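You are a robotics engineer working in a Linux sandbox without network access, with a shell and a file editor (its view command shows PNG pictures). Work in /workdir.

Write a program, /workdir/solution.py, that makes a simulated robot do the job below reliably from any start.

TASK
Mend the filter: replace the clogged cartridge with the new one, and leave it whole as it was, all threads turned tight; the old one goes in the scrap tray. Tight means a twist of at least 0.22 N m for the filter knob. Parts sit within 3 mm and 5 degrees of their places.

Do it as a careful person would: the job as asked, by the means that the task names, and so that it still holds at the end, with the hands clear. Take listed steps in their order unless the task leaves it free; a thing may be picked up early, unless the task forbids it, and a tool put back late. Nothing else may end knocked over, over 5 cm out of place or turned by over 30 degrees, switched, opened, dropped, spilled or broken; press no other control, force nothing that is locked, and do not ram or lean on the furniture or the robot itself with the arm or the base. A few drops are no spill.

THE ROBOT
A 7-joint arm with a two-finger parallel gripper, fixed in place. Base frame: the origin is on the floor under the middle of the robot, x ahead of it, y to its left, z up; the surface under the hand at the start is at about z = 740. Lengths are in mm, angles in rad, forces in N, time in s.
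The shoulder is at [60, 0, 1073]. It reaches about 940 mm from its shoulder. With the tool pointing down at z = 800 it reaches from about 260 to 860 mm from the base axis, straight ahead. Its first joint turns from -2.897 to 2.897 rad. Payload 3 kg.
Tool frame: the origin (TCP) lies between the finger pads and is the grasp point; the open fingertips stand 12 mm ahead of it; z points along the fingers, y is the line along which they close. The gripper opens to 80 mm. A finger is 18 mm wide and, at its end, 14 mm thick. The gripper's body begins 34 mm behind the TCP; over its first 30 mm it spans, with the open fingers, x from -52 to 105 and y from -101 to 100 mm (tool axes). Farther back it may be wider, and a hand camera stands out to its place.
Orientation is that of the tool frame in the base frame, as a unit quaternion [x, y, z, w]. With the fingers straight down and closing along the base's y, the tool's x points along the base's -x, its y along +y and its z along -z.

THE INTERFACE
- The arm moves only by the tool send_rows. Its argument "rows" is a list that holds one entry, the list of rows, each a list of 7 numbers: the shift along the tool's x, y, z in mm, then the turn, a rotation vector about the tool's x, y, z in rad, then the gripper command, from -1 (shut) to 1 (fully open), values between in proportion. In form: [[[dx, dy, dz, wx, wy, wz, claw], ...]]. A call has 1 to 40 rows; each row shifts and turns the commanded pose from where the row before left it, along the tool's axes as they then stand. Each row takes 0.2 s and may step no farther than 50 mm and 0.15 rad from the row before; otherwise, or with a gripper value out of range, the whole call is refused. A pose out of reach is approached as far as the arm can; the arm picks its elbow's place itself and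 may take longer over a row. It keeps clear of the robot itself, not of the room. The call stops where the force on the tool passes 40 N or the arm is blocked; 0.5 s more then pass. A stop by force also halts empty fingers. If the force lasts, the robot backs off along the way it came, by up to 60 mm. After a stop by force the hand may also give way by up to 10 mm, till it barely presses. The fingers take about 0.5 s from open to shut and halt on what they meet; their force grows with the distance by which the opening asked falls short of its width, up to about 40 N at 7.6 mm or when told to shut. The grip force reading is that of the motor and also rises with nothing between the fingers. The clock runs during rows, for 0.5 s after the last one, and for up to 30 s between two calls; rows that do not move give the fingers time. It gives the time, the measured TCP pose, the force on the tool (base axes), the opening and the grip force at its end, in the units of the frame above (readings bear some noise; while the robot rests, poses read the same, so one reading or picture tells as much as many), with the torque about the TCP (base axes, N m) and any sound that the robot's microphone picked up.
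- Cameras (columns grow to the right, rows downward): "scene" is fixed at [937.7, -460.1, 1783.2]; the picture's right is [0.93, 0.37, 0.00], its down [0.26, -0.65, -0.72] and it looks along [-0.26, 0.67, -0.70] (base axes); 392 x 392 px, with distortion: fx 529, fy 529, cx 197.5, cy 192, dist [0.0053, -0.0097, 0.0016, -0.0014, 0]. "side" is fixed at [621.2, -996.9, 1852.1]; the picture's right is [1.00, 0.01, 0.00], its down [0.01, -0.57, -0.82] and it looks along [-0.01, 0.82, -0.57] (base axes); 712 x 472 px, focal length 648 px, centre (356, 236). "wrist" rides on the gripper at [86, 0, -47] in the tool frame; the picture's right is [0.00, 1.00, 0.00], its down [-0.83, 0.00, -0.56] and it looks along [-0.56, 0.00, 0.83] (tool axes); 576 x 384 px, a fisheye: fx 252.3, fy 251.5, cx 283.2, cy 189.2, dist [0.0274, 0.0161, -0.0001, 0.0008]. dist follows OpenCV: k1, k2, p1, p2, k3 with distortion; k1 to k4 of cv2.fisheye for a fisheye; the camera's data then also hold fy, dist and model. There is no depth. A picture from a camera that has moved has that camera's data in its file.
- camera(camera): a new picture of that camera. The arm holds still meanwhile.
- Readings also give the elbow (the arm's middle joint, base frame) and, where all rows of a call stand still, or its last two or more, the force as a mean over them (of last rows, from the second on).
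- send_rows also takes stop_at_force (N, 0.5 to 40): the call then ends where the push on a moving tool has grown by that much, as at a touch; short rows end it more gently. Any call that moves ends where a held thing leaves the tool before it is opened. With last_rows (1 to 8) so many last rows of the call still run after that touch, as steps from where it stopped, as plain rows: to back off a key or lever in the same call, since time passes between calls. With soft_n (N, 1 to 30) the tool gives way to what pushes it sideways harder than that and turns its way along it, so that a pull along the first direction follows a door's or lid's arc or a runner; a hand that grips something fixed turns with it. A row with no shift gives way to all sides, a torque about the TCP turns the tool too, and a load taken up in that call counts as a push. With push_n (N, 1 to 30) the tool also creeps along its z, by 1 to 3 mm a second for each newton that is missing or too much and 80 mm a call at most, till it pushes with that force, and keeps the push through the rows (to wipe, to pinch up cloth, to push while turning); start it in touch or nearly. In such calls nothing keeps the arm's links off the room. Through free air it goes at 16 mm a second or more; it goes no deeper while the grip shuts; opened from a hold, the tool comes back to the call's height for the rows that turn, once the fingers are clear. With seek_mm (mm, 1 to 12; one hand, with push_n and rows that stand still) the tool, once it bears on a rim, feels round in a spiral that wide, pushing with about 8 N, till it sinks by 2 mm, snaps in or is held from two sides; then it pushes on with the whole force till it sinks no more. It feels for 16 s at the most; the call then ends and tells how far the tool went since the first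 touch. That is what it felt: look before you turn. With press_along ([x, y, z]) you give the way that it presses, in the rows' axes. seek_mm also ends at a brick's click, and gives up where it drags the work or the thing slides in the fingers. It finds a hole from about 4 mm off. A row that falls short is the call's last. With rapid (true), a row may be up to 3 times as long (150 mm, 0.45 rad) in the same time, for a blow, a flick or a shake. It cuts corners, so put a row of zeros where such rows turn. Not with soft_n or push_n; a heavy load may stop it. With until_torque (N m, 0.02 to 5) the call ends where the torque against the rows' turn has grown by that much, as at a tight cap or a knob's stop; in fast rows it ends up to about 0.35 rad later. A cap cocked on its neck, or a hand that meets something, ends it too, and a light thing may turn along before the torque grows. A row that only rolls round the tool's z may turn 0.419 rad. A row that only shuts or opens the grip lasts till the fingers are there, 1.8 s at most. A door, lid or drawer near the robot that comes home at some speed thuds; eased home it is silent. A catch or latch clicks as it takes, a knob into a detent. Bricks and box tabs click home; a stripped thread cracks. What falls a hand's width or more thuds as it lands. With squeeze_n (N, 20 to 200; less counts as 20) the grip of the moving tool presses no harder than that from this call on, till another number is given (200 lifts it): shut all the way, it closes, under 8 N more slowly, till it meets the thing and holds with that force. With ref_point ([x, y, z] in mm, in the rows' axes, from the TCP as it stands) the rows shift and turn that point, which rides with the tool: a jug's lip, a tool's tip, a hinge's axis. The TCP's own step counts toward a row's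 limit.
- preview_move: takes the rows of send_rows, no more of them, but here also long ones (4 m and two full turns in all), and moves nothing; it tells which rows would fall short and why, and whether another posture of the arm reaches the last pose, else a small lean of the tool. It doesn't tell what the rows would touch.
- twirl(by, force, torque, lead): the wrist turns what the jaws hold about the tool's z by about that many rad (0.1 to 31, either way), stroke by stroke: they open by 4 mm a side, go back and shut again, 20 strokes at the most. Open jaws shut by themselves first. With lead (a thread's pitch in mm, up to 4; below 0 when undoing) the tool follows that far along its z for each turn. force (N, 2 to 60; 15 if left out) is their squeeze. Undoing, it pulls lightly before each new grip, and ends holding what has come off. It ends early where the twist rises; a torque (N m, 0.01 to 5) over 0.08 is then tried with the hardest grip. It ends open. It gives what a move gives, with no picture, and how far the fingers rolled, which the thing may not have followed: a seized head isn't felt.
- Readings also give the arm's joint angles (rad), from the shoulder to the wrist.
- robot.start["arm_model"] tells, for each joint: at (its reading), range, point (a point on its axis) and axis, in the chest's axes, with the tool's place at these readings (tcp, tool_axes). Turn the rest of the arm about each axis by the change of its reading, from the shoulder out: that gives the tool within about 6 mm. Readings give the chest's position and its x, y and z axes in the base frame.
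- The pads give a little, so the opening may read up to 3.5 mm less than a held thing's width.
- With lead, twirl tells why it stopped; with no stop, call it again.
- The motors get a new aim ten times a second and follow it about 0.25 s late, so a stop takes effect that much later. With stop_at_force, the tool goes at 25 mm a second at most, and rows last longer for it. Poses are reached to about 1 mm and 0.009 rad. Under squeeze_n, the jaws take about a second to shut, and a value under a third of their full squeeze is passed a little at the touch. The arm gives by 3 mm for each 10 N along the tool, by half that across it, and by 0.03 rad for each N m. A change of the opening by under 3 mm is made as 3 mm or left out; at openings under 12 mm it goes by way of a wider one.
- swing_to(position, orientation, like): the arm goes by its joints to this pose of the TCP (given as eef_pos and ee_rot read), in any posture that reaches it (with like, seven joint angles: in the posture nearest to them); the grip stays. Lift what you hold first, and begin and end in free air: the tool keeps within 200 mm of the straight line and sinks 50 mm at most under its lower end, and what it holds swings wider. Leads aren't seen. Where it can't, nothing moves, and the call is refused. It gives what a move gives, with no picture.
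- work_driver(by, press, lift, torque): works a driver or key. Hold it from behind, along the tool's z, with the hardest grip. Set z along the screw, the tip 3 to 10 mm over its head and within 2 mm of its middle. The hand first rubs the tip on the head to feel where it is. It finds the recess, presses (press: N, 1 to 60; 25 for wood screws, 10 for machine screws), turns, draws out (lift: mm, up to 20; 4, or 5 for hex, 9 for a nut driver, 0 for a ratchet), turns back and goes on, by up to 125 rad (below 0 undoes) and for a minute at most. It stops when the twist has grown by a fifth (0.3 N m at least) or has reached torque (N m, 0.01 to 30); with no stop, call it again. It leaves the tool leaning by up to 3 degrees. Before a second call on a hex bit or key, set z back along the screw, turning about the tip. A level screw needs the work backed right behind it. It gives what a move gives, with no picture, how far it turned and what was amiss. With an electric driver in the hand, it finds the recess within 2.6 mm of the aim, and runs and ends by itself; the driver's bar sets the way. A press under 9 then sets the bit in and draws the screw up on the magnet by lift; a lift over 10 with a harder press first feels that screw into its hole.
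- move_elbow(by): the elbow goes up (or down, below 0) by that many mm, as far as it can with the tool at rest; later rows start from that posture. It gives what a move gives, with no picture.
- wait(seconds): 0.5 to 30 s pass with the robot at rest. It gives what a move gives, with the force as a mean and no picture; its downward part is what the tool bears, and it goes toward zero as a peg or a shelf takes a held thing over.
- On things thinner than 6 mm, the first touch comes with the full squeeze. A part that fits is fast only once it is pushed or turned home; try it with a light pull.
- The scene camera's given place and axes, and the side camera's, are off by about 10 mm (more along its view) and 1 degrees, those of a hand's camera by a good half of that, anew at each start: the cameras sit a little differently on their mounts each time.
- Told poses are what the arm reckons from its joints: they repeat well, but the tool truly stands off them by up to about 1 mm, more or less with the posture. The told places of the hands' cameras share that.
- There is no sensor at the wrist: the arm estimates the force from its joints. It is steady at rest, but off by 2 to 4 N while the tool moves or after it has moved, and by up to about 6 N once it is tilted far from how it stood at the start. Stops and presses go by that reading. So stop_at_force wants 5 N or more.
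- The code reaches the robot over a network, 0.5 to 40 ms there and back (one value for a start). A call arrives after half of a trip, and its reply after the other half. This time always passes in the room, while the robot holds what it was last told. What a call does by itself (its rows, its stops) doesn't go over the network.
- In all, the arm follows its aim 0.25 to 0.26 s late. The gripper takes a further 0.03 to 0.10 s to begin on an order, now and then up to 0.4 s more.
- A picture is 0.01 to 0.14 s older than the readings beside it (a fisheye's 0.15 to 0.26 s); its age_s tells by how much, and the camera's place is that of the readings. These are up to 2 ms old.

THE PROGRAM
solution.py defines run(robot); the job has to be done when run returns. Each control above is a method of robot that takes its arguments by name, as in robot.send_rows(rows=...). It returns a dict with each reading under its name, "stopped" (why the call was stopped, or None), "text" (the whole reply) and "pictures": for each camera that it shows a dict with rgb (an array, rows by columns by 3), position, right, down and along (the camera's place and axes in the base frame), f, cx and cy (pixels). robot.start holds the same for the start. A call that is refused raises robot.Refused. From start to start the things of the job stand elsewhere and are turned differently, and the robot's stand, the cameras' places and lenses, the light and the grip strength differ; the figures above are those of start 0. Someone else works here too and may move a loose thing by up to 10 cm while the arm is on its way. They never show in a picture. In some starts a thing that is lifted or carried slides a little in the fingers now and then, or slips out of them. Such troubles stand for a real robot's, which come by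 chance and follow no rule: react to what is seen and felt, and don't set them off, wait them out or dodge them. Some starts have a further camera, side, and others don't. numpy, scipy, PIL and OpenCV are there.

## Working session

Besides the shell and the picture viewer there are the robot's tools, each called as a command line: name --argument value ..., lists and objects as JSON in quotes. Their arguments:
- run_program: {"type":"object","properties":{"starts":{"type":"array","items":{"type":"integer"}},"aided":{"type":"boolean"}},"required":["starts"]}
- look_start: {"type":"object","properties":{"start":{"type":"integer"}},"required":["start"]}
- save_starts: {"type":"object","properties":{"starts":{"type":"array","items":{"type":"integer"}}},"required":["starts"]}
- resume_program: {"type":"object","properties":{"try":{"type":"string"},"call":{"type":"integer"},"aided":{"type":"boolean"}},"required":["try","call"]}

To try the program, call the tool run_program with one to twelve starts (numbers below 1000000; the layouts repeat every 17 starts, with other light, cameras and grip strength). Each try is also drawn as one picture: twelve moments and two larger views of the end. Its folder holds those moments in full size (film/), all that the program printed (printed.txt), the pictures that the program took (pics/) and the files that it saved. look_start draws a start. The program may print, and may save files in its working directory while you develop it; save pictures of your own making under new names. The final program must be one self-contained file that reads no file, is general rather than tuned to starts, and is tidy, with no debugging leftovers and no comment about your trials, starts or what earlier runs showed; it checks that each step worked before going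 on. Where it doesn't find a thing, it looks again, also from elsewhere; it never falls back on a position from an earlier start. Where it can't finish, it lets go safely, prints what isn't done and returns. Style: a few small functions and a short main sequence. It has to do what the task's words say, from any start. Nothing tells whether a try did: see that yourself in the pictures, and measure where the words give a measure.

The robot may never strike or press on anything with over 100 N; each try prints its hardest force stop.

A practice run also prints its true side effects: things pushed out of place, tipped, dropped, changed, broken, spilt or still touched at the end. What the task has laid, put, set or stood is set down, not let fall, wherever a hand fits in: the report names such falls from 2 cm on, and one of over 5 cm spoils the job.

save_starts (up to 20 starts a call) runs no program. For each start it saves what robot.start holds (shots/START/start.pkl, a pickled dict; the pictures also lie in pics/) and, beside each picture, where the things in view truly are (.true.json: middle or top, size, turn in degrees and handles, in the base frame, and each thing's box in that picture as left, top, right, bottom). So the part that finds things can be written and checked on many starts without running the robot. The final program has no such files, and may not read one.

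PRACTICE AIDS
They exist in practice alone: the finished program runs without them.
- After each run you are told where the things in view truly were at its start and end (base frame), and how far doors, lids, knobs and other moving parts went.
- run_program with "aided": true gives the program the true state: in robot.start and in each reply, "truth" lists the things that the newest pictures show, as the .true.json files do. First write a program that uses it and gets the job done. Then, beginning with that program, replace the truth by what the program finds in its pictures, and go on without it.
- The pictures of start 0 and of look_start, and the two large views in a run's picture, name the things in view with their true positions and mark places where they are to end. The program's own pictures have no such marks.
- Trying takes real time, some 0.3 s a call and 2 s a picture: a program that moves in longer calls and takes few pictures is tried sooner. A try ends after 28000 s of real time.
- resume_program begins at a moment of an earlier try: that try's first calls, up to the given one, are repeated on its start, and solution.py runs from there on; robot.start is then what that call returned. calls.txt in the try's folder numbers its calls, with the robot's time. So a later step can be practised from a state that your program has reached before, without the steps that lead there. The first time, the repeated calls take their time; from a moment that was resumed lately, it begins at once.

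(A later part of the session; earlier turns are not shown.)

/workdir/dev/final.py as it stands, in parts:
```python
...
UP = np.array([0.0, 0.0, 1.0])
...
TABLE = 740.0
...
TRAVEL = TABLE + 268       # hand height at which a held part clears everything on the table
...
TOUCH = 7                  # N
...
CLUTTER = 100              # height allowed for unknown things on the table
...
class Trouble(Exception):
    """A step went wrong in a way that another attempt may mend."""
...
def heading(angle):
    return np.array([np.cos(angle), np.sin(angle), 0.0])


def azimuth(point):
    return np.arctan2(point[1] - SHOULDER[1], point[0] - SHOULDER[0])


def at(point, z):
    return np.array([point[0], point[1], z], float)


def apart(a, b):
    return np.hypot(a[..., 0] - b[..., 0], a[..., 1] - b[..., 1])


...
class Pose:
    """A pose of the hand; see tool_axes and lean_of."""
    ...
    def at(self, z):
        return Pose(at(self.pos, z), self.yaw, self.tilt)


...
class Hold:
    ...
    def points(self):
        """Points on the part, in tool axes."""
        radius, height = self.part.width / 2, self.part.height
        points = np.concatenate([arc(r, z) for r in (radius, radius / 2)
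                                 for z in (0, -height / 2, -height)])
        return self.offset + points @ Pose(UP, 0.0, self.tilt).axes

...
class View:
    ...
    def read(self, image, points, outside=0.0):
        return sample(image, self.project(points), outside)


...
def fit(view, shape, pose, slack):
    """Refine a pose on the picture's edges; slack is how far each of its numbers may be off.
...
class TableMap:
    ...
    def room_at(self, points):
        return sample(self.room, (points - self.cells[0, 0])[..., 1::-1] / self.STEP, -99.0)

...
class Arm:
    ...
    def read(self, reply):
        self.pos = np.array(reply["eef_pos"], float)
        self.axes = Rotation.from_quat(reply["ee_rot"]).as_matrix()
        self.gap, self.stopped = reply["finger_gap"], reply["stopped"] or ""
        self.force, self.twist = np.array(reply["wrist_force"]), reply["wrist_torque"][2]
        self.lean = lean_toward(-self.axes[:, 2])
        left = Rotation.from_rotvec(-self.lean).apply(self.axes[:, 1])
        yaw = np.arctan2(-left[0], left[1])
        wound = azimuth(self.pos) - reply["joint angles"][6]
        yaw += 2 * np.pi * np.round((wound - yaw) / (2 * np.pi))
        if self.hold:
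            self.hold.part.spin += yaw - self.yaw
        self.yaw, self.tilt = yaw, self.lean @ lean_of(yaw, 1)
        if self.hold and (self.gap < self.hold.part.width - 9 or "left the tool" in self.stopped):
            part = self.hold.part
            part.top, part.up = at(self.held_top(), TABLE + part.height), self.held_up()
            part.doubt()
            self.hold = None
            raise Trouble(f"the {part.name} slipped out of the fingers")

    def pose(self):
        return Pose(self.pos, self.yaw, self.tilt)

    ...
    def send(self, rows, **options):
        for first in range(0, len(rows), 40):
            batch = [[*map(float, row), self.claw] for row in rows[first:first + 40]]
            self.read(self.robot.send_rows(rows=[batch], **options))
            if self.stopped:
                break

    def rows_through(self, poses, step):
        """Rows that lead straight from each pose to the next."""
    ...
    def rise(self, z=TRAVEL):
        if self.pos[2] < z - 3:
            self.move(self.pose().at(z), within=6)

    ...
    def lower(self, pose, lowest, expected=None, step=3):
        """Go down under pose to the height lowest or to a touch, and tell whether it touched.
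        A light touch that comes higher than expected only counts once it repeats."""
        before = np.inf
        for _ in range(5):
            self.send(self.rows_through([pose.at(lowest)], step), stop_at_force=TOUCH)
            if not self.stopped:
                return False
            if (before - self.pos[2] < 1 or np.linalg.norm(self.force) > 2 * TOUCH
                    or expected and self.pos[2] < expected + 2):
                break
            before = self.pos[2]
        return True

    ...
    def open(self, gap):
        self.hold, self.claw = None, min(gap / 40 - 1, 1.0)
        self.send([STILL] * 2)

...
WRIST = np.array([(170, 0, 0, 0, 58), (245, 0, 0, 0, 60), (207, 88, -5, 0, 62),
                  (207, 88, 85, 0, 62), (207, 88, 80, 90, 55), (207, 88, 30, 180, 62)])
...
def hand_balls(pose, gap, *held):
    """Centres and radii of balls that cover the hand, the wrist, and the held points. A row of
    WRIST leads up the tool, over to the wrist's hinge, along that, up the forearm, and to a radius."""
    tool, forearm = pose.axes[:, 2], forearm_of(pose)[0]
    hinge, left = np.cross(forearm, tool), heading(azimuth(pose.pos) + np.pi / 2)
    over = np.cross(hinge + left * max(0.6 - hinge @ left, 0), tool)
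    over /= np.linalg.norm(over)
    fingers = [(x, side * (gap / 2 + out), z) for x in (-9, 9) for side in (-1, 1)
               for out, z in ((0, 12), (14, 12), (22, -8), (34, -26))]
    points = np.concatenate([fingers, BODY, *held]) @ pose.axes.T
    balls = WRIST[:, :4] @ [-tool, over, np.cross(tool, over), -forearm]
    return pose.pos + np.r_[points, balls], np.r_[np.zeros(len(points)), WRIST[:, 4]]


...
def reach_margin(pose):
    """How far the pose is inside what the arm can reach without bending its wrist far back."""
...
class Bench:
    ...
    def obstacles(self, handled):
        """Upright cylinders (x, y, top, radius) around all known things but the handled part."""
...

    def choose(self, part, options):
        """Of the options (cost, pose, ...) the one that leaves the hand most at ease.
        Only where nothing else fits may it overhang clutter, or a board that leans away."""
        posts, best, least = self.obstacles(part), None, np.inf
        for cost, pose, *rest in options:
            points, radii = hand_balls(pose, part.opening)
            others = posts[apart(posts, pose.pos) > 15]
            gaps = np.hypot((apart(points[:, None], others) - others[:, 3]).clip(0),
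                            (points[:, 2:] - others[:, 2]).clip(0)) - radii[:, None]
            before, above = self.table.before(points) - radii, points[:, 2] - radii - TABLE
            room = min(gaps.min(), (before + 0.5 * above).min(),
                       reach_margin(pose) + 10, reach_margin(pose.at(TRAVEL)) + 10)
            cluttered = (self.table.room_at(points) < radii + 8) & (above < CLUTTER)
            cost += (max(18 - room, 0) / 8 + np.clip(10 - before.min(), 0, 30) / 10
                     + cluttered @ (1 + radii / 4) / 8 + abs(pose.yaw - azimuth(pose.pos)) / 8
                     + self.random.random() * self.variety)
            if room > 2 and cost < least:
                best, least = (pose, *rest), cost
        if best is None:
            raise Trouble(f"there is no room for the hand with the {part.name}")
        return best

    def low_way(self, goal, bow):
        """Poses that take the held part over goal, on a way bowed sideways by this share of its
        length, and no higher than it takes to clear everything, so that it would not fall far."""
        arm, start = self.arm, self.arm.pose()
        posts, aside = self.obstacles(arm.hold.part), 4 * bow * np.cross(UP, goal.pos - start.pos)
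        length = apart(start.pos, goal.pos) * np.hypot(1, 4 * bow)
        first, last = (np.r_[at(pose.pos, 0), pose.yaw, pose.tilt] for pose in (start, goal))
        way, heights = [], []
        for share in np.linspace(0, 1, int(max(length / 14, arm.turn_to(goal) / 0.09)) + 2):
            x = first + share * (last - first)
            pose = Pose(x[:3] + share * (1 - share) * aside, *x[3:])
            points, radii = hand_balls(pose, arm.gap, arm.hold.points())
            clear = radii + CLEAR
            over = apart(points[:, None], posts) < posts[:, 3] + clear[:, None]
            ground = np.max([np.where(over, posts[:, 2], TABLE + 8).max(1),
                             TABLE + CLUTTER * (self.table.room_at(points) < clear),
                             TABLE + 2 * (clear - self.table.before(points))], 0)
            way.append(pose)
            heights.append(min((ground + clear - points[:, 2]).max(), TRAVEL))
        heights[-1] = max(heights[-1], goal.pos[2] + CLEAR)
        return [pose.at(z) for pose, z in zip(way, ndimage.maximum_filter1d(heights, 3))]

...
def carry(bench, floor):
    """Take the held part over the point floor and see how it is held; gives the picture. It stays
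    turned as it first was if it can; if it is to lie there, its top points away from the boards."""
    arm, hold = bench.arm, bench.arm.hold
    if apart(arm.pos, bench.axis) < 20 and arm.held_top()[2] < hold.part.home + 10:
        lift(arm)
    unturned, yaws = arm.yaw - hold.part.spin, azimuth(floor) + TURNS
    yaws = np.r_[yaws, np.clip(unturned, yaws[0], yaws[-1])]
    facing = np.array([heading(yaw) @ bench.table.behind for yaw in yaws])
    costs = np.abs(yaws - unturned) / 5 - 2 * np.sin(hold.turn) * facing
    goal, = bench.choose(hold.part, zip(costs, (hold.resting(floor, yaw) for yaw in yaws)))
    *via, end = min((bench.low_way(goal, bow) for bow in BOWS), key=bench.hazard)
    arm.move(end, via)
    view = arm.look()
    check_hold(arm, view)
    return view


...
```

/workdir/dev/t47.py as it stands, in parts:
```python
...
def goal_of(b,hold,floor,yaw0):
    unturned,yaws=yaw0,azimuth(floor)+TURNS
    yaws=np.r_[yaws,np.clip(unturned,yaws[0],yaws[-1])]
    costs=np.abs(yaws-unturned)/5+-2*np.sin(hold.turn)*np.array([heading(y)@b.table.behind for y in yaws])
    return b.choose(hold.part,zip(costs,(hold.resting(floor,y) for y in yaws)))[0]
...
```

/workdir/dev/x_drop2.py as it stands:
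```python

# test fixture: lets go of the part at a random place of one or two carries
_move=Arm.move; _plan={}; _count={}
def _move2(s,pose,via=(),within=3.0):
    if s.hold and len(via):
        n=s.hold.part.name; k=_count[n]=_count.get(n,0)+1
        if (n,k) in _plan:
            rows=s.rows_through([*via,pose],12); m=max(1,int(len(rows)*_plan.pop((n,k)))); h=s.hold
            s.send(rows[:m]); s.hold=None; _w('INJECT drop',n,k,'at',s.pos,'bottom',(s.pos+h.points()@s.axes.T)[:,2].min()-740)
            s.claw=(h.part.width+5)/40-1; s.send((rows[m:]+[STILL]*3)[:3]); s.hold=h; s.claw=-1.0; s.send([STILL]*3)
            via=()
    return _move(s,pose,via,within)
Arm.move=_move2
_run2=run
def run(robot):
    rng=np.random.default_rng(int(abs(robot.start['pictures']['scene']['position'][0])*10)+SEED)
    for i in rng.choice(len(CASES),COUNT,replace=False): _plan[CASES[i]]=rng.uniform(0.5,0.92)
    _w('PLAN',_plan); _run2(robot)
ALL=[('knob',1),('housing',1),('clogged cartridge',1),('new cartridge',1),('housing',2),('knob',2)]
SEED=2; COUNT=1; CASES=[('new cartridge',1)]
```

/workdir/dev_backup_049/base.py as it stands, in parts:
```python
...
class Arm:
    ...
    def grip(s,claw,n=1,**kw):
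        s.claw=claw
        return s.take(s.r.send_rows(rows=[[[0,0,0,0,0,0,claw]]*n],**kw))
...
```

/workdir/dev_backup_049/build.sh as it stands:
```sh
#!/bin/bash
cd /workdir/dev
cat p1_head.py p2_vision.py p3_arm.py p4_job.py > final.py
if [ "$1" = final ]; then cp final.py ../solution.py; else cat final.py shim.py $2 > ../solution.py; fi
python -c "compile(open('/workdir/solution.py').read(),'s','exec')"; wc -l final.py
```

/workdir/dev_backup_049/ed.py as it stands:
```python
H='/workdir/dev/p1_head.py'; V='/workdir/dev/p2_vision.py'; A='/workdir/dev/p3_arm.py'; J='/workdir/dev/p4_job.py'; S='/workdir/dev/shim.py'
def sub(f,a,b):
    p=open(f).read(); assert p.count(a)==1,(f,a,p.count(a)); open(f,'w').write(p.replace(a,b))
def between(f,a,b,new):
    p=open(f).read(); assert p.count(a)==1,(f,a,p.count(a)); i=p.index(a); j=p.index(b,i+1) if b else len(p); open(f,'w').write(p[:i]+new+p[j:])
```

View /workdir/dev/v.png

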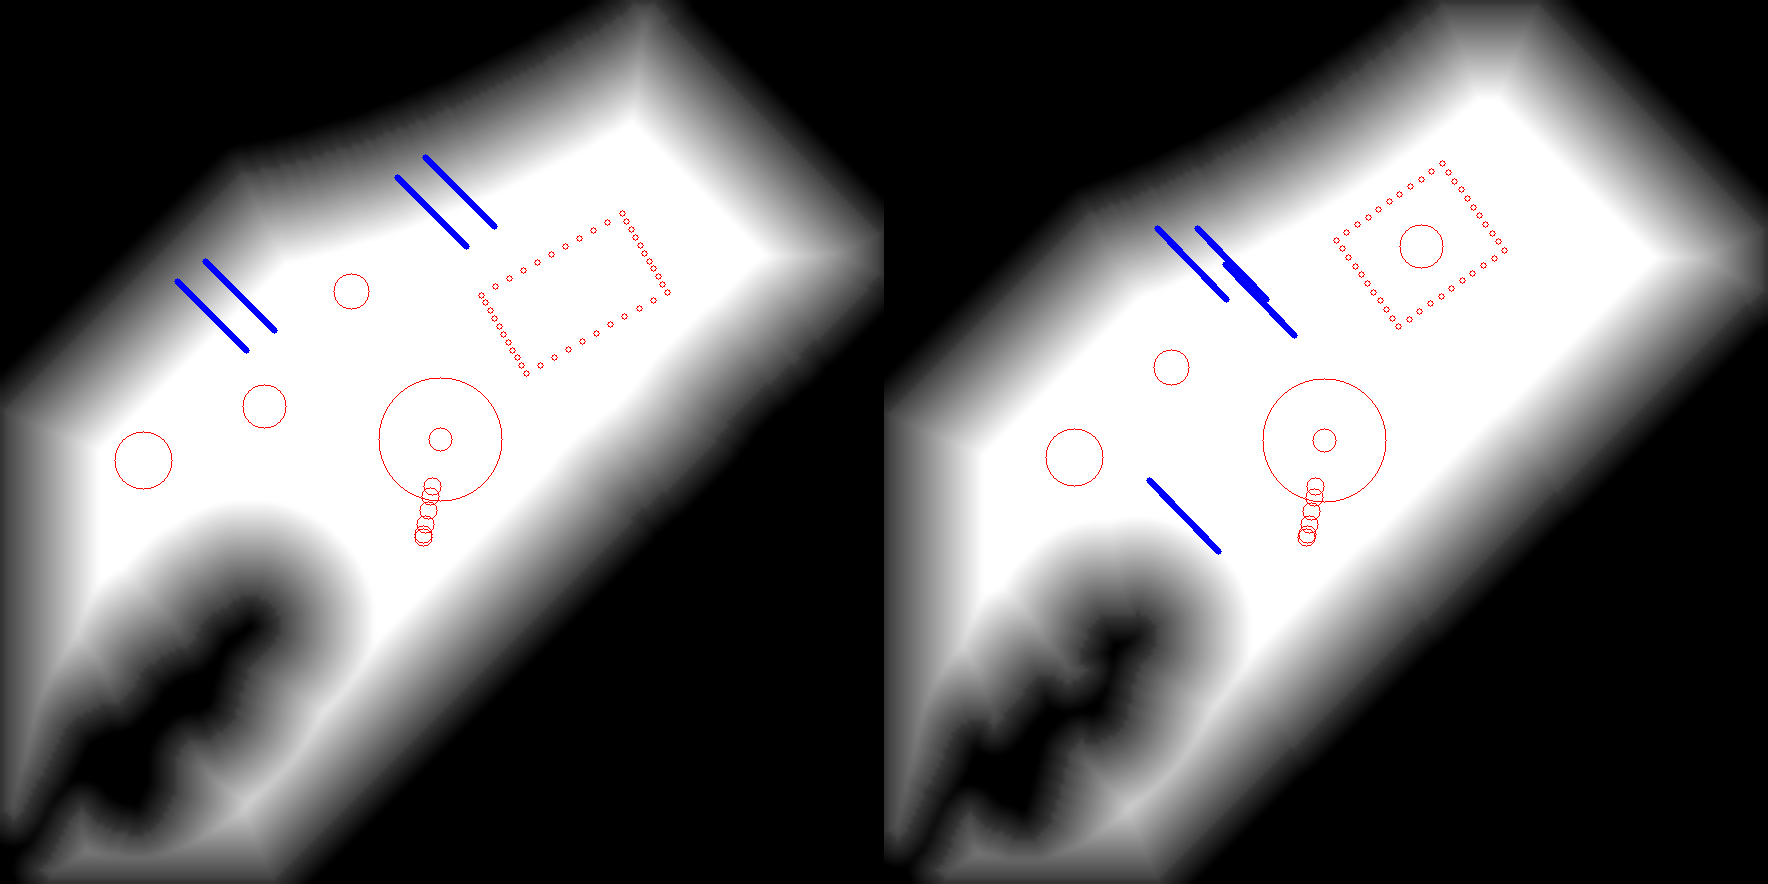

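```bash
cd /workdir/dev; python - <<'E'
from ed import *
between(A,"    def choose(self, part, options):","    def low_way",'''    def unease(self, part, pose):
        """The cost of bringing the hand to a part in this pose; infinite where it does not fit.
        It costs much to overhang clutter, or a board that leans away."""
        (points, radii), posts = hand_balls(pose, part.opening), self.obstacles(part)
        posts = posts[apart(posts, pose.pos) > 15]
        gaps = np.hypot((apart(points[:, None], posts) - posts[:, 3]).clip(0),
                        (points[:, 2:] - posts[:, 2]).clip(0)) - radii[:, None]
        before, above = self.table.before(points) - radii, points[:, 2] - radii - TABLE
        room = min(gaps.min(), (before + 0.5 * above).min(),
                   reach_margin(pose) + 10, reach_margin(pose.at(TRAVEL)) + 10)
        if room <= 2:
            return np.inf
        cluttered = (self.table.room_at(points) < radii + 8) & (above < CLUTTER)
        return (max(18 - room, 0) / 8 + np.clip(10 - before.min(), 0, 30) / 10
                + cluttered @ (1 + radii / 4) / 8 + abs(pose.yaw - azimuth(pose.pos)) / 8)

    def choose(self, part, options):
        """Of the options (cost, pose, ...) the one that leaves the hand most at ease."""
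        best, least = None, np.inf
        for cost, pose, *rest in sorted(options, key=lambda option: option[0]):
            if cost < least:
                cost += self.unease(part, pose) + self.random.random() * self.variety
            if cost < least:
                best, least = (pose, *rest), cost
        if best is None:
            raise Trouble(f"there is no room for the hand with the {part.name}")
        return best

''')
sub(J,'''    turned as it first was if it can; if it is to lie there, its top points away from the boards."""''','''    turned as it first was if it can; if it is to lie there, it is turned for the next grip."""''')
sub(J,'''    facing = np.array([heading(yaw) @ bench.table.behind for yaw in yaws])
    costs = np.abs(yaws - unturned) / 5 - 2 * np.sin(hold.turn) * facing
''','''    costs = np.abs(yaws - unturned) / 5
    if abs(np.sin(hold.turn)) > 0.5:
        costs += [min(bench.unease(hold.part, hold.next_grip(floor, yaw)), 9) for yaw in yaws]
''')
p=open(H).read().rstrip('\n')+'''

    def next_grip(self, floor, yaw):
        """The pose of the hand that would take up the part once it is laid on the point floor."""
        side, part = np.sign(self.turn), self.part
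        ahead = side * (part.depth - part.height / 2) * heading(yaw)
        return Pose(floor + ahead + part.width / 2 * UP, yaw, 0.45 * side)
'''
open(H,'w').write(p)
s=open('t47.py').read()
s=s.replace("+-2*np.sin(hold.turn)*np.array([heading(y)@b.table.behind for y in yaws])","\n    if abs(np.sin(hold.turn))>.5: costs+=[min(b.unease(hold.part,hold.next_grip(floor,y)),9) for y in yaws]")
open('t47.py','w').write(s)
E
./build.sh dev; sed -n 250,262p final.py; time python t47.py
```

```text
1430 final.py
    def resting(self, floor, yaw):
        """The pose of the hand in which the part rests on the point floor."""
        pose = Pose(floor, yaw, self.tilt + self.turn)
        points = self.points() @ pose.axes.T
        pose.pos = floor - at(points.mean(0), points[:, 2].min())
        return pose

    def next_grip(self, floor, yaw):
        """The pose of the hand that would take up the part once it is laid on the point floor."""
        side, part = np.sign(self.turn), self.part
        ahead = side * (part.depth - part.height / 2) * heading(yaw)
        return Pose(floor + ahead + part.width / 2 * UP, yaw, 0.45 * side)
# ---------------------------------------------------------------- seeing
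new 96 [('LU', 40), ('G!', 28), ('U', 25), ('xU', 1), ('xLU', 1), ('LLU', 1)]
housing 96 [('U', 62), ('LU', 29), ('G!', 5)]
old 96 [('U', 55), ('LU', 41)]
real	1m28.209s
user	2m47.970s
sys	0m2.905s
```

```bash
cd /workdir/runs; grep -n -A12 ">> screw_down" 051_start102001/log.txt | grep -E "twir|>>" | cut -c1-420; grep -n "twir" 051_start102001/log.txt | cut -c1-420; echo; grep -h "twir" 04[7-9]_*/log.txt 05[01]_*/log.txt | grep "'by': 14" | sed -e 's/.*Tz//' -e 's/[-0-9.]\+/N/g' | cut -c1-260 | sort | uniq -c
```

```text
359:>> screw_down .
370-  #214 twir {'force': 30, 'by': 14, 'lead': 1.0, 'torque': 0.15} t671.3 [385.4, 547.8, 891.4] F [0.0, -0.6, -1.1] Tz 0.26 gap 55.8  hardest press of base, trunk or arm so far: 46 N | stops so far: 2 | fingers rolled: 13.998 | strokes: 6
371-  #215 twir {'force': 30, 'by': 14, 'lead': 1.0, 'torque': 0.15} t714.7 [384.2, 547.0, 889.1] F [-1.5, -2.0, -0.4] Tz 0.05 gap 35.7 STOP the force on the tool passed its limit at 40 N (the readings are from after the stop) hardest press of base, trunk or arm so far: 46 N | stops so far: 3, the hardest at 40 N | fingers rolled: 10.297 | strokes: 4
467:>> screw_down .
477-  #276 twir {'force': 30, 'by': 14, 'lead': 1.0, 'torque': 0.15} t1002.1 [383.8, 547.6, 891.8] F [-1.5, 0.0, -0.8] Tz 0.28 gap 56.4  hardest press of base, trunk or arm so far: 46 N | stops so far: 3, the hardest at 40 N | fingers rolled: 13.998 | strokes: 6
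478-  #277 twir {'force': 30, 'by': 14, 'lead': 1.0, 'torque': 0.15} t1064.6 [384.0, 546.8, 888.9] F [-0.8, -1.1, -1.9] Tz 0.15 gap 55.8  hardest press of base, trunk or arm so far: 46 N | stops so far: 3, the hardest at 40 N | fingers rolled: 13.998 | strokes: 6
479-  #278 twir {'force': 30, 'by': 14, 'lead': 1.0, 'torque': 0.15} t1113.9 [383.7, 546.8, 887.8] F [-0.3, -1.2, -1.0] Tz 0.07 gap 55.2 STOP the twist at the wrist rose to the torque asked for hardest press of base, trunk or arm so far: 46 N | stops so far: 3, the hardest at 40 N | fingers rolled: 9.407 | strokes: 6
62:  #37 twir {'force': 30, 'by': -25, 'lead': -1.0} t127.0 [385.3, 547.9, 891.2] F [-0.7, -0.5, 0.3] Tz 0.24 gap 55.8  fingers rolled: -16.406 | strokes: 6
63:  #38 twir {'force': 30, 'by': -25, 'lead': -1.0} t201.2 [385.4, 548.0, 893.8] F [0.4, -1.1, -0.5] Tz 0.11 gap 54.6  fingers rolled: -15.708 | strokes: 6
64:  #39 twir {'force': 30, 'by': -25, 'lead': -1.0} t231.3 [385.7, 548.1, 900.5] F [0.1, -0.7, -1.1] Tz -0.17 gap 35.7 STOP it has come off its thread and is still held fingers rolled: -6.283 | strokes: 3
370:  #214 twir {'force': 30, 'by': 14, 'lead': 1.0, 'torque': 0.15} t671.3 [385.4, 547.8, 891.4] F [0.0, -0.6, -1.1] Tz 0.26 gap 55.8  hardest press of base, trunk or arm so far: 46 N | stops so far: 2 | fingers rolled: 13.998 | strokes: 6
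371:  #215 twir {'force': 30, 'by': 14, 'lead': 1.0, 'torque': 0.15} t714.7 [384.2, 547.0, 889.1] F [-1.5, -2.0, -0.4] Tz 0.05 gap 35.7 STOP the force on the tool passed its limit at 40 N (the readings are from after the stop) hardest press of base, trunk or arm so far: 46 N | stops so far: 3, the hardest at 40 N | fingers rolled: 10.297 | strokes: 4
385:  #225 twir {'force': 30, 'by': -25, 'lead': -1.0} t794.4 [383.9, 546.6, 898.4] F [0.3, -0.1, -1.2] Tz -0.14 gap 56.7  hardest press of base, trunk or arm so far: 46 N | stops so far: 3, the hardest at 40 N | fingers rolled: -15.708 | strokes: 6
386:  #226 twir {'force': 30, 'by': -25, 'lead': -1.0} t837.8 [384.2, 547.4, 905.1] F [-0.5, 0.1, -0.7] Tz -0.13 gap 36.6 STOP it has come off its thread and is still held hardest press of base, trunk or arm so far: 46 N | stops so far: 3, the hardest at 40 N | fingers rolled: -9.425 | strokes: 4
477:  #276 twir {'force': 30, 'by': 14, 'lead': 1.0, 'torque': 0.15} t1002.1 [383.8, 547.6, 891.8] F [-1.5, 0.0, -0.8] Tz 0.28 gap 56.4  hardest press of base, trunk or arm so far: 46 N | stops so far: 3, the hardest at 40 N | fingers rolled: 13.998 | strokes: 6
478:  #277 twir {'force': 30, 'by': 14, 'lead': 1.0, 'torque': 0.15} t1064.6 [384.0, 546.8, 888.9] F [-0.8, -1.1, -1.9] Tz 0.15 gap 55.8  hardest press of base, trunk or arm so far: 46 N | stops so far: 3, the hardest at 40 N | fingers rolled: 13.998 | strokes: 6
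479:  #278 twir {'force': 30, 'by': 14, 'lead': 1.0, 'torque': 0.15} t1113.9 [383.7, 546.8, 887.8] F [-0.3, -1.2, -1.0] Tz 0.07 gap 55.2 STOP the twist at the wrist rose to the torque asked for hardest press of base, trunk or arm so far: 46 N | stops so far: 3, the hardest at 40 N | fingers rolled: 9.407 | strokes: 6

     86  N gap N  fingers rolled: N | strokes: N
      5  N gap N  hardest press of base, trunk or arm so far: N N | stops so far: N | fingers rolled: N | strokes: N
      2  N gap N  hardest press of base, trunk or arm so far: N N | stops so far: N, the hardest at N N | fingers rolled: N | strokes: N
      2  N gap N  stops so far: N, the hardest at N N | fingers rolled: N | strokes: N
      1  N gap N STOP the force on the tool passed its limit at N N (the readings are from after the stop) hardest press of base, trunk or arm so far: N N | stops so far: N, the hardest at N N | fingers rolled: N | strokes: N
     43  N gap N STOP the twist at the wrist rose to the torque asked for fingers rolled: N | strokes: N
      2  N gap N STOP the twist at the wrist rose to the torque asked for hardest press of base, trunk or arm so far: N N | stops so far: N | fingers rolled: N | strokes: N
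      1  N gap N STOP the twist at the wrist rose to the torque asked for hardest press of base, trunk or arm so far: N N | stops so far: N, the hardest at N N | fingers rolled: N | strokes: N
      1  N gap N STOP the twist at the wrist rose to the torque asked for stops so far: N, the hardest at N N | fingers rolled: N | strokes: N
```

```bash
cd /workdir/dev; python - <<'E'
from ed import *
open(H,'a').write('\n\n')
sub(A,'''        self.force, self.twist = np.array(reply["wrist_force"]), reply["wrist_torque"][2]
''','''        self.force, self.twist = np.array(reply["wrist_force"]), reply["wrist_torque"][2]
        self.bumped = "blocked" in self.stopped or "leant on" in reply["text"]
''')
sub(A,'''        before = np.inf
        for _ in range(5):
            self.send(self.rows_through([pose.at(lowest)], step), stop_at_force=TOUCH)
''','''        if abs(pose.tilt) > 0.3:
            self.read(self.robot.move_elbow(by=300))
        before = np.inf
        for _ in range(5):
            self.send(self.rows_through([pose.at(lowest)], step), stop_at_force=TOUCH)
            if self.bumped:
                self.rise(self.pos[2] + 45)
                raise Trouble("the arm met something on its way down")
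''')
sub(A,'''    """Centres and radii of balls that cover the hand, the wrist, and the held points. A row of
    WRIST leads up the tool, over to the wrist's hinge, along that, up the forearm, and to a radius."""''','''    """Centres and radii of balls that cover the hand, the held points and the wrist. A row of
    WRIST tells how far up the tool, over to the hinge, along it and up the forearm a ball lies."""''')
sub(J,'''turned as it first was if it can; if it is to lie there, it is turned for the next grip."""''','''turned as it first was if it can; one that is to lie there is turned for the next grip."""''')
E
./build.sh dev x_drop2.py; awk 'length>100{print FILENAME": "FNR}' final.py; sed -i 's/SEED=2;/SEED=3;/' x_drop2.py; ./build.sh dev x_drop2.py
```

```text
1438 final.py
1438 final.py
```

run_program --starts '[102001,102008,102015,102003,102006,102010,110017,110019,110021,110023,110025,110027]' --aided true

```text
start 102001: the program ran to its end; ended at 898 s after 268 calls; force stops 0; side effects: none; picture: runs/057_start102001/film.png
truly, at the start (base frame, mm): cartridge middle [588.0, 543.0, 789.0], turned 37.0 degrees; clear filter housing middle [385.0, 548.0, 818.0], turned -45.0 degrees; filter knob middle [385.0, 548.0, 883.0], turned -45.0 degrees; clogged cartridge middle [385.0, 548.0, 813.0], turned -45.0 degrees; scrap tray top [144.0, 606.0, 744.0], turned -21.0 degrees; torch canister middle [587.0, 332.0, 775.0], turned -45.0 degrees; torch basket middle [647.0, 265.0, 775.0], turned -45.0 degrees; bamboo stem middle [686.0, 191.0, 785.0], turned -45.0 degrees; filter base middle [393.0, 543.0, 813.0], turned -45.0 degrees; rattan collar middle [735.0, 247.0, 748.0], turned -45.0 degrees
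truly, at the end (base frame, mm): cartridge middle [387.0, 547.0, 813.0], turned 22.0 degrees; clear filter housing middle [387.0, 548.0, 818.0], turned -59.0 degrees; filter knob middle [386.0, 547.0, 883.0], turned -35.0 degrees; clogged cartridge middle [141.0, 609.0, 793.0], turned -44.0 degrees; scrap tray top [144.0, 606.0, 744.0], turned -21.0 degrees; scrap tray middle [144.0, 606.0, 752.0], turned -21.0 degrees; filter base middle [394.0, 542.0, 813.0], turned -47.0 degrees
Trying to fit the new cartridge: the new cartridge slipped out of the fingers
The filter has its new cartridge and is closed tight; the old one is in the tray.

start 102008: the program ran to its end; ended at 994 s after 301 calls; force stops 17, the hardest at 53 N; side effects: wf base was pushed out of place; wf knob is still touched; picture: runs/057_start102008/film.png
truly, at the start (base frame, mm): cartridge middle [914.0, 79.0, 789.0], turned -120.0 degrees; clear filter housing middle [810.0, 194.0, 818.0], turned -45.0 degrees; filter knob middle [810.0, 194.0, 883.0], turned -45.0 degrees; clogged cartridge middle [810.0, 194.0, 813.0], turned -45.0 degrees; scrap tray top [653.0, 317.0, 744.0], turned -34.0 degrees
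truly, at the end (base frame, mm): cartridge middle [743.0, 148.0, 817.0], turned 69.0 degrees; clear filter housing middle [744.0, 149.0, 822.0], turned -52.0 degrees; filter knob middle [747.0, 151.0, 892.0], turned 175.0 degrees; clogged cartridge middle [658.0, 321.0, 793.0], turned -45.0 degrees; scrap tray top [653.0, 317.0, 744.0], turned -34.0 degrees; filter base middle [750.0, 142.0, 816.0], turned -50.0 degrees; scrap tray middle [653.0, 317.0, 752.0], turned -34.0 degrees; torch canister middle [1011.0, -21.0, 775.0], turned -45.0 degrees; filter leaflet middle [1067.0, 338.0, 873.0], turned -45.0 degrees; torch basket middle [1071.0, -89.0, 775.0], turned -45.0 degrees
ell short of a pose (stopped in row 4: the force on the tool passed its limit at 42 N (the readings are from after the stop); the commanded pose is now the measured one)
Trying to screw the knob on: the arm fell short of a pose (stopped in row 4: the force on the tool passed its limit at 43 N (the readings are from after the stop); the commanded pose is now the measured one)
Trying to free the hand: the arm fell short of a pose (stopped in row 4: the force on the tool passed its limit at 45 N (the readings are from after the stop); the commanded pose is now the measured one)
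Trying to free the hand: the arm fell short of a pose (stopped in row 10: the force on the tool passed its limit at 52 N (the readings are from after the stop); the commanded pose is now the measured one)
Trying to free the hand: the arm fell short of a pose (stopped in row 5: the force on the tool passed its limit at 46 N (the readings are from after the stop); the commanded pose is now the measured one)
Trying to free the hand: the arm fell short of a pose (stopped in row 4: the force on the tool passed its limit at 52 N (the readings are from after the stop); the commanded pose is now the measured one)
Trying to free the hand: the arm fell short of a pose (stopped in row 4: the force on the tool passed its limit at 44 N (the readings are from after the stop); the commanded pose is now the measured one)
Trying to free the hand: the arm fell short of a pose (stopped in row 4: the force on the tool passed its limit at 41 N (the readings are from after the stop); the commanded pose is now the measured one)
Trying to free the hand: the arm fell short of a pose (stopped in row 4: the force on the tool passed its limit at 52 N (the readings are from after the stop); the commanded pose is now the measured one)
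Trying to free the hand: the arm fell short of a pose (stopped in row 4: the force on the tool passed its limit at 47 N (the readings are from after the stop); the commanded pose is now the measured one)
Trying to free the hand: the arm fell short of a pose (stopped in row 4: the force on the tool passed its limit at 44 N (the readings are from after the stop); the commanded pose is now the measured one)
Trying to free the hand: the arm fell short of a pose (stopped in row 8: the force on the tool passed its limit at 53 N (the readings are from after the stop); the commanded pose is now the measured one)
Not done: screw the knob on, see that the clogged cartridge is still in the tray

start 102015: the program ran to its end; ended at 797 s after 223 calls; force stops 0; side effects: none; picture: runs/057_start102015/film.png
truly, at the start (base frame, mm): cartridge middle [870.0, 131.0, 789.0], turned 92.0 degrees; clear filter housing middle [774.0, 230.0, 818.0], turned -45.0 degrees; filter knob middle [774.0, 230.0, 883.0], turned -45.0 degrees; clogged cartridge middle [774.0, 230.0, 813.0], turned -45.0 degrees; scrap tray top [556.0, 360.0, 744.0], turned -51.0 degrees
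truly, at the end (base frame, mm): cartridge middle [777.0, 227.0, 813.0], turned 92.0 degrees; clear filter housing middle [776.0, 228.0, 818.0], turned -49.0 degrees; filter knob middle [776.0, 228.0, 883.0], turned -46.0 degrees; clogged cartridge middle [553.0, 364.0, 793.0], turned -45.0 degrees; scrap tray top [556.0, 360.0, 744.0], turned -51.0 degrees; scrap tray middle [556.0, 360.0, 752.0], turned -51.0 degrees; filter base middle [784.0, 223.0, 813.0], turned -44.0 degrees; syrup caddy leaflet middle [793.0, 616.0, 873.0], turned 135.0 degrees
Trying to fit the new cartridge: the new cartridge slipped out of the fingers
The filter has its new cartridge and is closed tight; the old one is in the tray.

start 102003: the program ran to its end; ended at 829 s after 241 calls; force stops 0; side effects: none; picture: runs/057_start102003/film.png
truly, at the start (base frame, mm): cartridge middle [902.0, 18.0, 789.0], turned -39.0 degrees; clear filter housing middle [774.0, 159.0, 818.0], turned -45.0 degrees; filter knob middle [774.0, 159.0, 883.0], turned -45.0 degrees; clogged cartridge middle [774.0, 159.0, 813.0], turned -45.0 degrees; scrap tray top [586.0, 430.0, 744.0], turned -77.0 degrees
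truly, at the end (base frame, mm): cartridge middle [775.0, 158.0, 813.0], turned 79.0 degrees; clear filter housing middle [776.0, 158.0, 818.0], turned -47.0 degrees; filter knob middle [775.0, 159.0, 883.0], turned -72.0 degrees; clogged cartridge middle [589.0, 433.0, 793.0], turned -45.0 degrees; scrap tray top [586.0, 430.0, 744.0], turned -77.0 degrees; scrap tray middle [586.0, 430.0, 752.0], turned -77.0 degrees; syrup caddy leaflet middle [793.0, 545.0, 873.0], turned 135.0 degrees; filter base middle [783.0, 153.0, 813.0], turned -47.0 degrees; syrup pump middle [820.0, 750.0, 819.0], turned 135.0 degrees
Trying to fit the new cartridge: the new cartridge slipped out of the fingers
The filter has its new cartridge and is closed tight; the old one is in the tray.

start 102006: the program ran to its end; ended at 537 s after 185 calls; force stops 0; side effects: none; picture: runs/057_start102006/film.png
truly, at the start (base frame, mm): cartridge middle [741.0, 55.0, 789.0], turned 23.0 degrees; clear filter housing middle [774.0, 230.0, 818.0], turned -45.0 degrees; filter knob middle [774.0, 230.0, 883.0], turned -45.0 degrees; clogged cartridge middle [774.0, 230.0, 813.0], turned -45.0 degrees; scrap tray top [596.0, 343.0, 744.0], turned -16.0 degrees
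truly, at the end (base frame, mm): cartridge middle [764.0, 109.0, 789.0], turned 119.0 degrees; clear filter housing middle [795.0, -67.0, 794.0], turned -45.0 degrees; filter knob middle [625.0, 142.0, 751.0], turned -50.0 degrees; clogged cartridge middle [600.0, 346.0, 793.0], turned -46.0 degrees; scrap tray top [596.0, 343.0, 744.0], turned -16.0 degrees; filter base middle [782.0, 224.0, 813.0], turned -45.0 degrees; torch canister middle [976.0, 14.0, 775.0], turned -45.0 degrees; scrap tray middle [596.0, 343.0, 752.0], turned -16.0 degrees; torch basket middle [1036.0, -53.0, 775.0], turned -45.0 degrees; filter leaflet middle [1032.0, 374.0, 873.0], turned -45.0 degrees
Trying to fit the new cartridge: the new cartridge slipped out of the fingers
Trying to fit the new cartridge: the new cartridge did not come to rest where it should
Trying to fit the new cartridge: the new cartridge did not come to rest where it should
Trying to fit the new cartridge: the new cartridge did not come to rest where it should
Trying to fit the new cartridge: the new cartridge did not come to rest where it should
Trying to fit the new cartridge: the new cartridge did not come to rest where it should
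Trying to fit the new cartridge: the new cartridge did not come to rest where it should
Trying to fit the new cartridge: the new cartridge did not come to rest where it should
Trying to fit the new cartridge: the new cartridge did not come to rest where it should
Trying to fit the new cartridge: the new cartridge did not come to rest where it should
Trying to free the hand: the new cartridge did not come to rest where it should
Trying to free the hand: the new cartridge did not come to rest where it should
Not done: fit the new cartridge, put the housing on, screw the knob on, see that the clogged cartridge is still in the tray

start 102010: the program ran to its end; ended at 1018 s after 320 calls; force stops 0; side effects: none; picture: runs/057_start102010/film.png
truly, at the start (base frame, mm): cartridge middle [866.0, 98.0, 789.0], turned -3.0 degrees; clear filter housing middle [704.0, 230.0, 818.0], turned -45.0 degrees; filter knob middle [704.0, 230.0, 883.0], turned -45.0 degrees; clogged cartridge middle [704.0, 230.0, 813.0], turned -45.0 degrees; scrap tray top [579.0, 479.0, 744.0], turned -72.0 degrees; scrap tray middle [579.0, 479.0, 752.0], turned -72.0 degrees; filter base middle [711.0, 225.0, 813.0], turned -45.0 degrees
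truly, at the end (base frame, mm): cartridge middle [705.0, 230.0, 813.0], turned 137.0 degrees; clear filter housing middle [703.0, 230.0, 818.0], turned -49.0 degrees; filter knob middle [704.0, 230.0, 883.0], turned -39.0 degrees; clogged cartridge middle [581.0, 483.0, 793.0], turned -45.0 degrees; scrap tray top [579.0, 479.0, 744.0], turned -72.0 degrees; scrap tray middle [579.0, 479.0, 752.0], turned -72.0 degrees; syrup caddy leaflet middle [722.0, 616.0, 873.0], turned 135.0 degrees; filter base middle [712.0, 225.0, 813.0], turned -46.0 degrees; syrup pump middle [750.0, 820.0, 819.0], turned 135.0 degrees
Trying to fit the new cartridge: the new cartridge slipped out of the fingers
Trying to fit the new cartridge: the new cartridge slipped out of the fingers
Trying to fit the new cartridge: the new cartridge slipped out of the fingers
The filter has its new cartridge and is closed tight; the old one is in the tray.

start 110017: the program ran to its end; ended at 866 s after 266 calls; force stops 0; side effects: none; picture: runs/057_start110017/film.png
truly, at the start (base frame, mm): cartridge middle [866.0, 98.0, 789.0], turned -3.0 degrees; clear filter housing middle [704.0, 230.0, 818.0], turned -45.0 degrees; filter knob middle [704.0, 230.0, 883.0], turned -45.0 degrees; clogged cartridge middle [704.0, 230.0, 813.0], turned -45.0 degrees; scrap tray top [579.0, 478.0, 744.0], turned -72.0 degrees; filter base middle [711.0, 225.0, 813.0], turned -45.0 degrees
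truly, at the end (base frame, mm): cartridge middle [702.0, 229.0, 813.0], turned 11.0 degrees; clear filter housing middle [702.0, 229.0, 818.0], turned -50.0 degrees; filter knob middle [702.0, 229.0, 883.0], turned -51.0 degrees; clogged cartridge middle [574.0, 485.0, 793.0], turned -46.0 degrees; scrap tray top [579.0, 478.0, 744.0], turned -72.0 degrees; scrap tray middle [579.0, 478.0, 752.0], turned -72.0 degrees; syrup caddy leaflet middle [722.0, 616.0, 873.0], turned 135.0 degrees; filter base middle [709.0, 223.0, 813.0], turned -49.0 degrees; syrup pump middle [750.0, 820.0, 819.0], turned 135.0 degrees
Trying to fit the new cartridge: the new cartridge slipped out of the fingers
The filter has its new cartridge and is closed tight; the old one is in the tray.

start 110019: the program ran to its end; ended at 967 s after 304 calls; force stops 0; side effects: none; picture: runs/057_start110019/film.png
truly, at the start (base frame, mm): cartridge middle [654.0, 269.0, 789.0], turned -110.0 degrees; clear filter housing middle [527.0, 407.0, 818.0], turned -45.0 degrees; filter knob middle [527.0, 407.0, 883.0], turned -45.0 degrees; clogged cartridge middle [527.0, 407.0, 813.0], turned -45.0 degrees; scrap tray top [299.0, 520.0, 744.0], turned -31.0 degrees
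truly, at the end (base frame, mm): cartridge middle [527.0, 408.0, 813.0], turned 113.0 degrees; clear filter housing middle [527.0, 407.0, 818.0], turned -46.0 degrees; filter knob middle [527.0, 407.0, 883.0], turned -28.0 degrees; clogged cartridge middle [298.0, 524.0, 793.0], turned -45.0 degrees; scrap tray top [299.0, 520.0, 744.0], turned -31.0 degrees; scrap tray middle [299.0, 520.0, 752.0], turned -31.0 degrees; filter base middle [535.0, 401.0, 813.0], turned -46.0 degrees; syrup caddy leaflet middle [545.0, 793.0, 873.0], turned 135.0 degrees
Trying to fit the new cartridge: the new cartridge slipped out of the fingers
Trying to fit the new cartridge: the fingers met something beside the new cartridge
Trying to fit the new cartridge: the fingers met something beside the new cartridge
Trying to fit the new cartridge: the fingers met something beside the new cartridge
The filter has its new cartridge and is closed tight; the old one is in the tray.

start 110021: the program ran to its end; ended at 841 s after 237 calls; force stops 1, the hardest at 40 N; side effects: none; picture: runs/057_start110021/film.png
truly, at the start (base frame, mm): cartridge middle [550.0, 683.0, 789.0], turned -31.0 degrees; clear filter housing middle [385.0, 610.0, 818.0], turned 0.0 degrees; filter knob middle [385.0, 610.0, 883.0], turned 0.0 degrees; clogged cartridge middle [385.0, 610.0, 813.0], turned 0.0 degrees; scrap tray top [99.0, 563.0, 744.0], turned -23.0 degrees; scrap tray middle [99.0, 563.0, 752.0], turned -23.0 degrees
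truly, at the end (base frame, mm): cartridge middle [384.0, 609.0, 813.0], turned -70.0 degrees; clear filter housing middle [385.0, 609.0, 818.0], turned -5.0 degrees; filter knob middle [385.0, 609.0, 883.0], turned 10.0 degrees; clogged cartridge middle [93.0, 562.0, 793.0], turned 0.0 degrees; scrap tray top [99.0, 563.0, 744.0], turned -23.0 degrees; scrap tray middle [99.0, 563.0, 752.0], turned -23.0 degrees; syrup caddy leaflet middle [125.0, 896.0, 873.0], turned -180.0 degrees; filter base middle [394.0, 611.0, 813.0], turned 0.0 degrees
Trying to fit the new cartridge: the new cartridge slipped out of the fingers
Trying to fit the new cartridge: the new cartridge slipped out of the fingers
The filter has its new cartridge and is closed tight; the old one is in the tray.

start 110023: the program ran to its end; ended at 872 s after 254 calls; force stops 0; side effects: none; picture: runs/057_start110023/film.png
truly, at the start (base frame, mm): cartridge middle [807.0, 124.0, 789.0], turned 22.0 degrees; clear filter housing middle [739.0, 265.0, 818.0], turned -45.0 degrees; filter knob middle [739.0, 265.0, 883.0], turned -45.0 degrees; clogged cartridge middle [739.0, 265.0, 813.0], turned -45.0 degrees; scrap tray top [496.0, 425.0, 744.0], turned -19.0 degrees; scrap tray middle [496.0, 425.0, 752.0], turned -19.0 degrees
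truly, at the end (base frame, mm): cartridge middle [739.0, 267.0, 813.0], turned -131.0 degrees; clear filter housing middle [739.0, 267.0, 818.0], turned -50.0 degrees; filter knob middle [738.0, 267.0, 883.0], turned -53.0 degrees; clogged cartridge middle [499.0, 429.0, 793.0], turned -45.0 degrees; scrap tray top [496.0, 425.0, 744.0], turned -19.0 degrees; scrap tray middle [496.0, 425.0, 752.0], turned -19.0 degrees; filter base middle [745.0, 261.0, 813.0], turned -50.0 degrees; syrup caddy leaflet middle [758.0, 651.0, 873.0], turned 135.0 degrees
Trying to fit the new cartridge: the new cartridge slipped out of the fingers
The filter has its new cartridge and is closed tight; the old one is in the tray.

start 110025: the program ran to its end; ended at 824 s after 255 calls; force stops 0; side effects: none; picture: runs/057_start110025/film.png
truly, at the start (base frame, mm): cartridge middle [588.0, 543.0, 789.0], turned 37.0 degrees; clear filter housing middle [385.0, 548.0, 818.0], turned -45.0 degrees; filter knob middle [385.0, 548.0, 883.0], turned -45.0 degrees; clogged cartridge middle [385.0, 548.0, 813.0], turned -45.0 degrees; scrap tray top [144.0, 606.0, 744.0], turned -21.0 degrees; scrap tray middle [144.0, 606.0, 752.0], turned -21.0 degrees; filter base middle [393.0, 543.0, 813.0], turned -45.0 degrees
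truly, at the end (base frame, mm): cartridge middle [385.0, 546.0, 813.0], turned 42.0 degrees; clear filter housing middle [384.0, 546.0, 818.0], turned -68.0 degrees; filter knob middle [384.0, 546.0, 883.0], turned -36.0 degrees; clogged cartridge middle [148.0, 610.0, 793.0], turned -45.0 degrees; scrap tray top [144.0, 606.0, 744.0], turned -21.0 degrees; scrap tray middle [144.0, 606.0, 752.0], turned -21.0 degrees; filter base middle [392.0, 541.0, 813.0], turned -47.0 degrees
Trying to fit the new cartridge: the new cartridge slipped out of the fingers
Trying to fit the new cartridge: the new cartridge slipped out of the fingers
The filter has its new cartridge and is closed tight; the old one is in the tray.

start 110027: the program ran to its end; ended at 817 s after 244 calls; force stops 0; side effects: none; picture: runs/057_start110027/film.png
truly, at the start (base frame, mm): cartridge middle [902.0, 17.0, 789.0], turned -39.0 degrees; clear filter housing middle [774.0, 159.0, 818.0], turned -45.0 degrees; filter knob middle [774.0, 159.0, 883.0], turned -45.0 degrees; clogged cartridge middle [774.0, 159.0, 813.0], turned -45.0 degrees; scrap tray top [586.0, 429.0, 744.0], turned -77.0 degrees
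truly, at the end (base frame, mm): cartridge middle [773.0, 160.0, 813.0], turned 71.0 degrees; clear filter housing middle [773.0, 160.0, 818.0], turned -46.0 degrees; filter knob middle [773.0, 159.0, 883.0], turned -40.0 degrees; clogged cartridge middle [586.0, 434.0, 793.0], turned -45.0 degrees; scrap tray top [586.0, 429.0, 744.0], turned -77.0 degrees; scrap tray middle [586.0, 429.0, 752.0], turned -77.0 degrees; syrup caddy leaflet middle [793.0, 545.0, 873.0], turned 135.0 degrees; filter base middle [781.0, 154.0, 813.0], turned -47.0 degrees; syrup pump middle [820.0, 749.0, 819.0], turned 135.0 degrees
Trying to fit the new cartridge: the new cartridge slipped out of the fingers
The filter has its new cartridge and is closed tight; the old one is in the tray.
```

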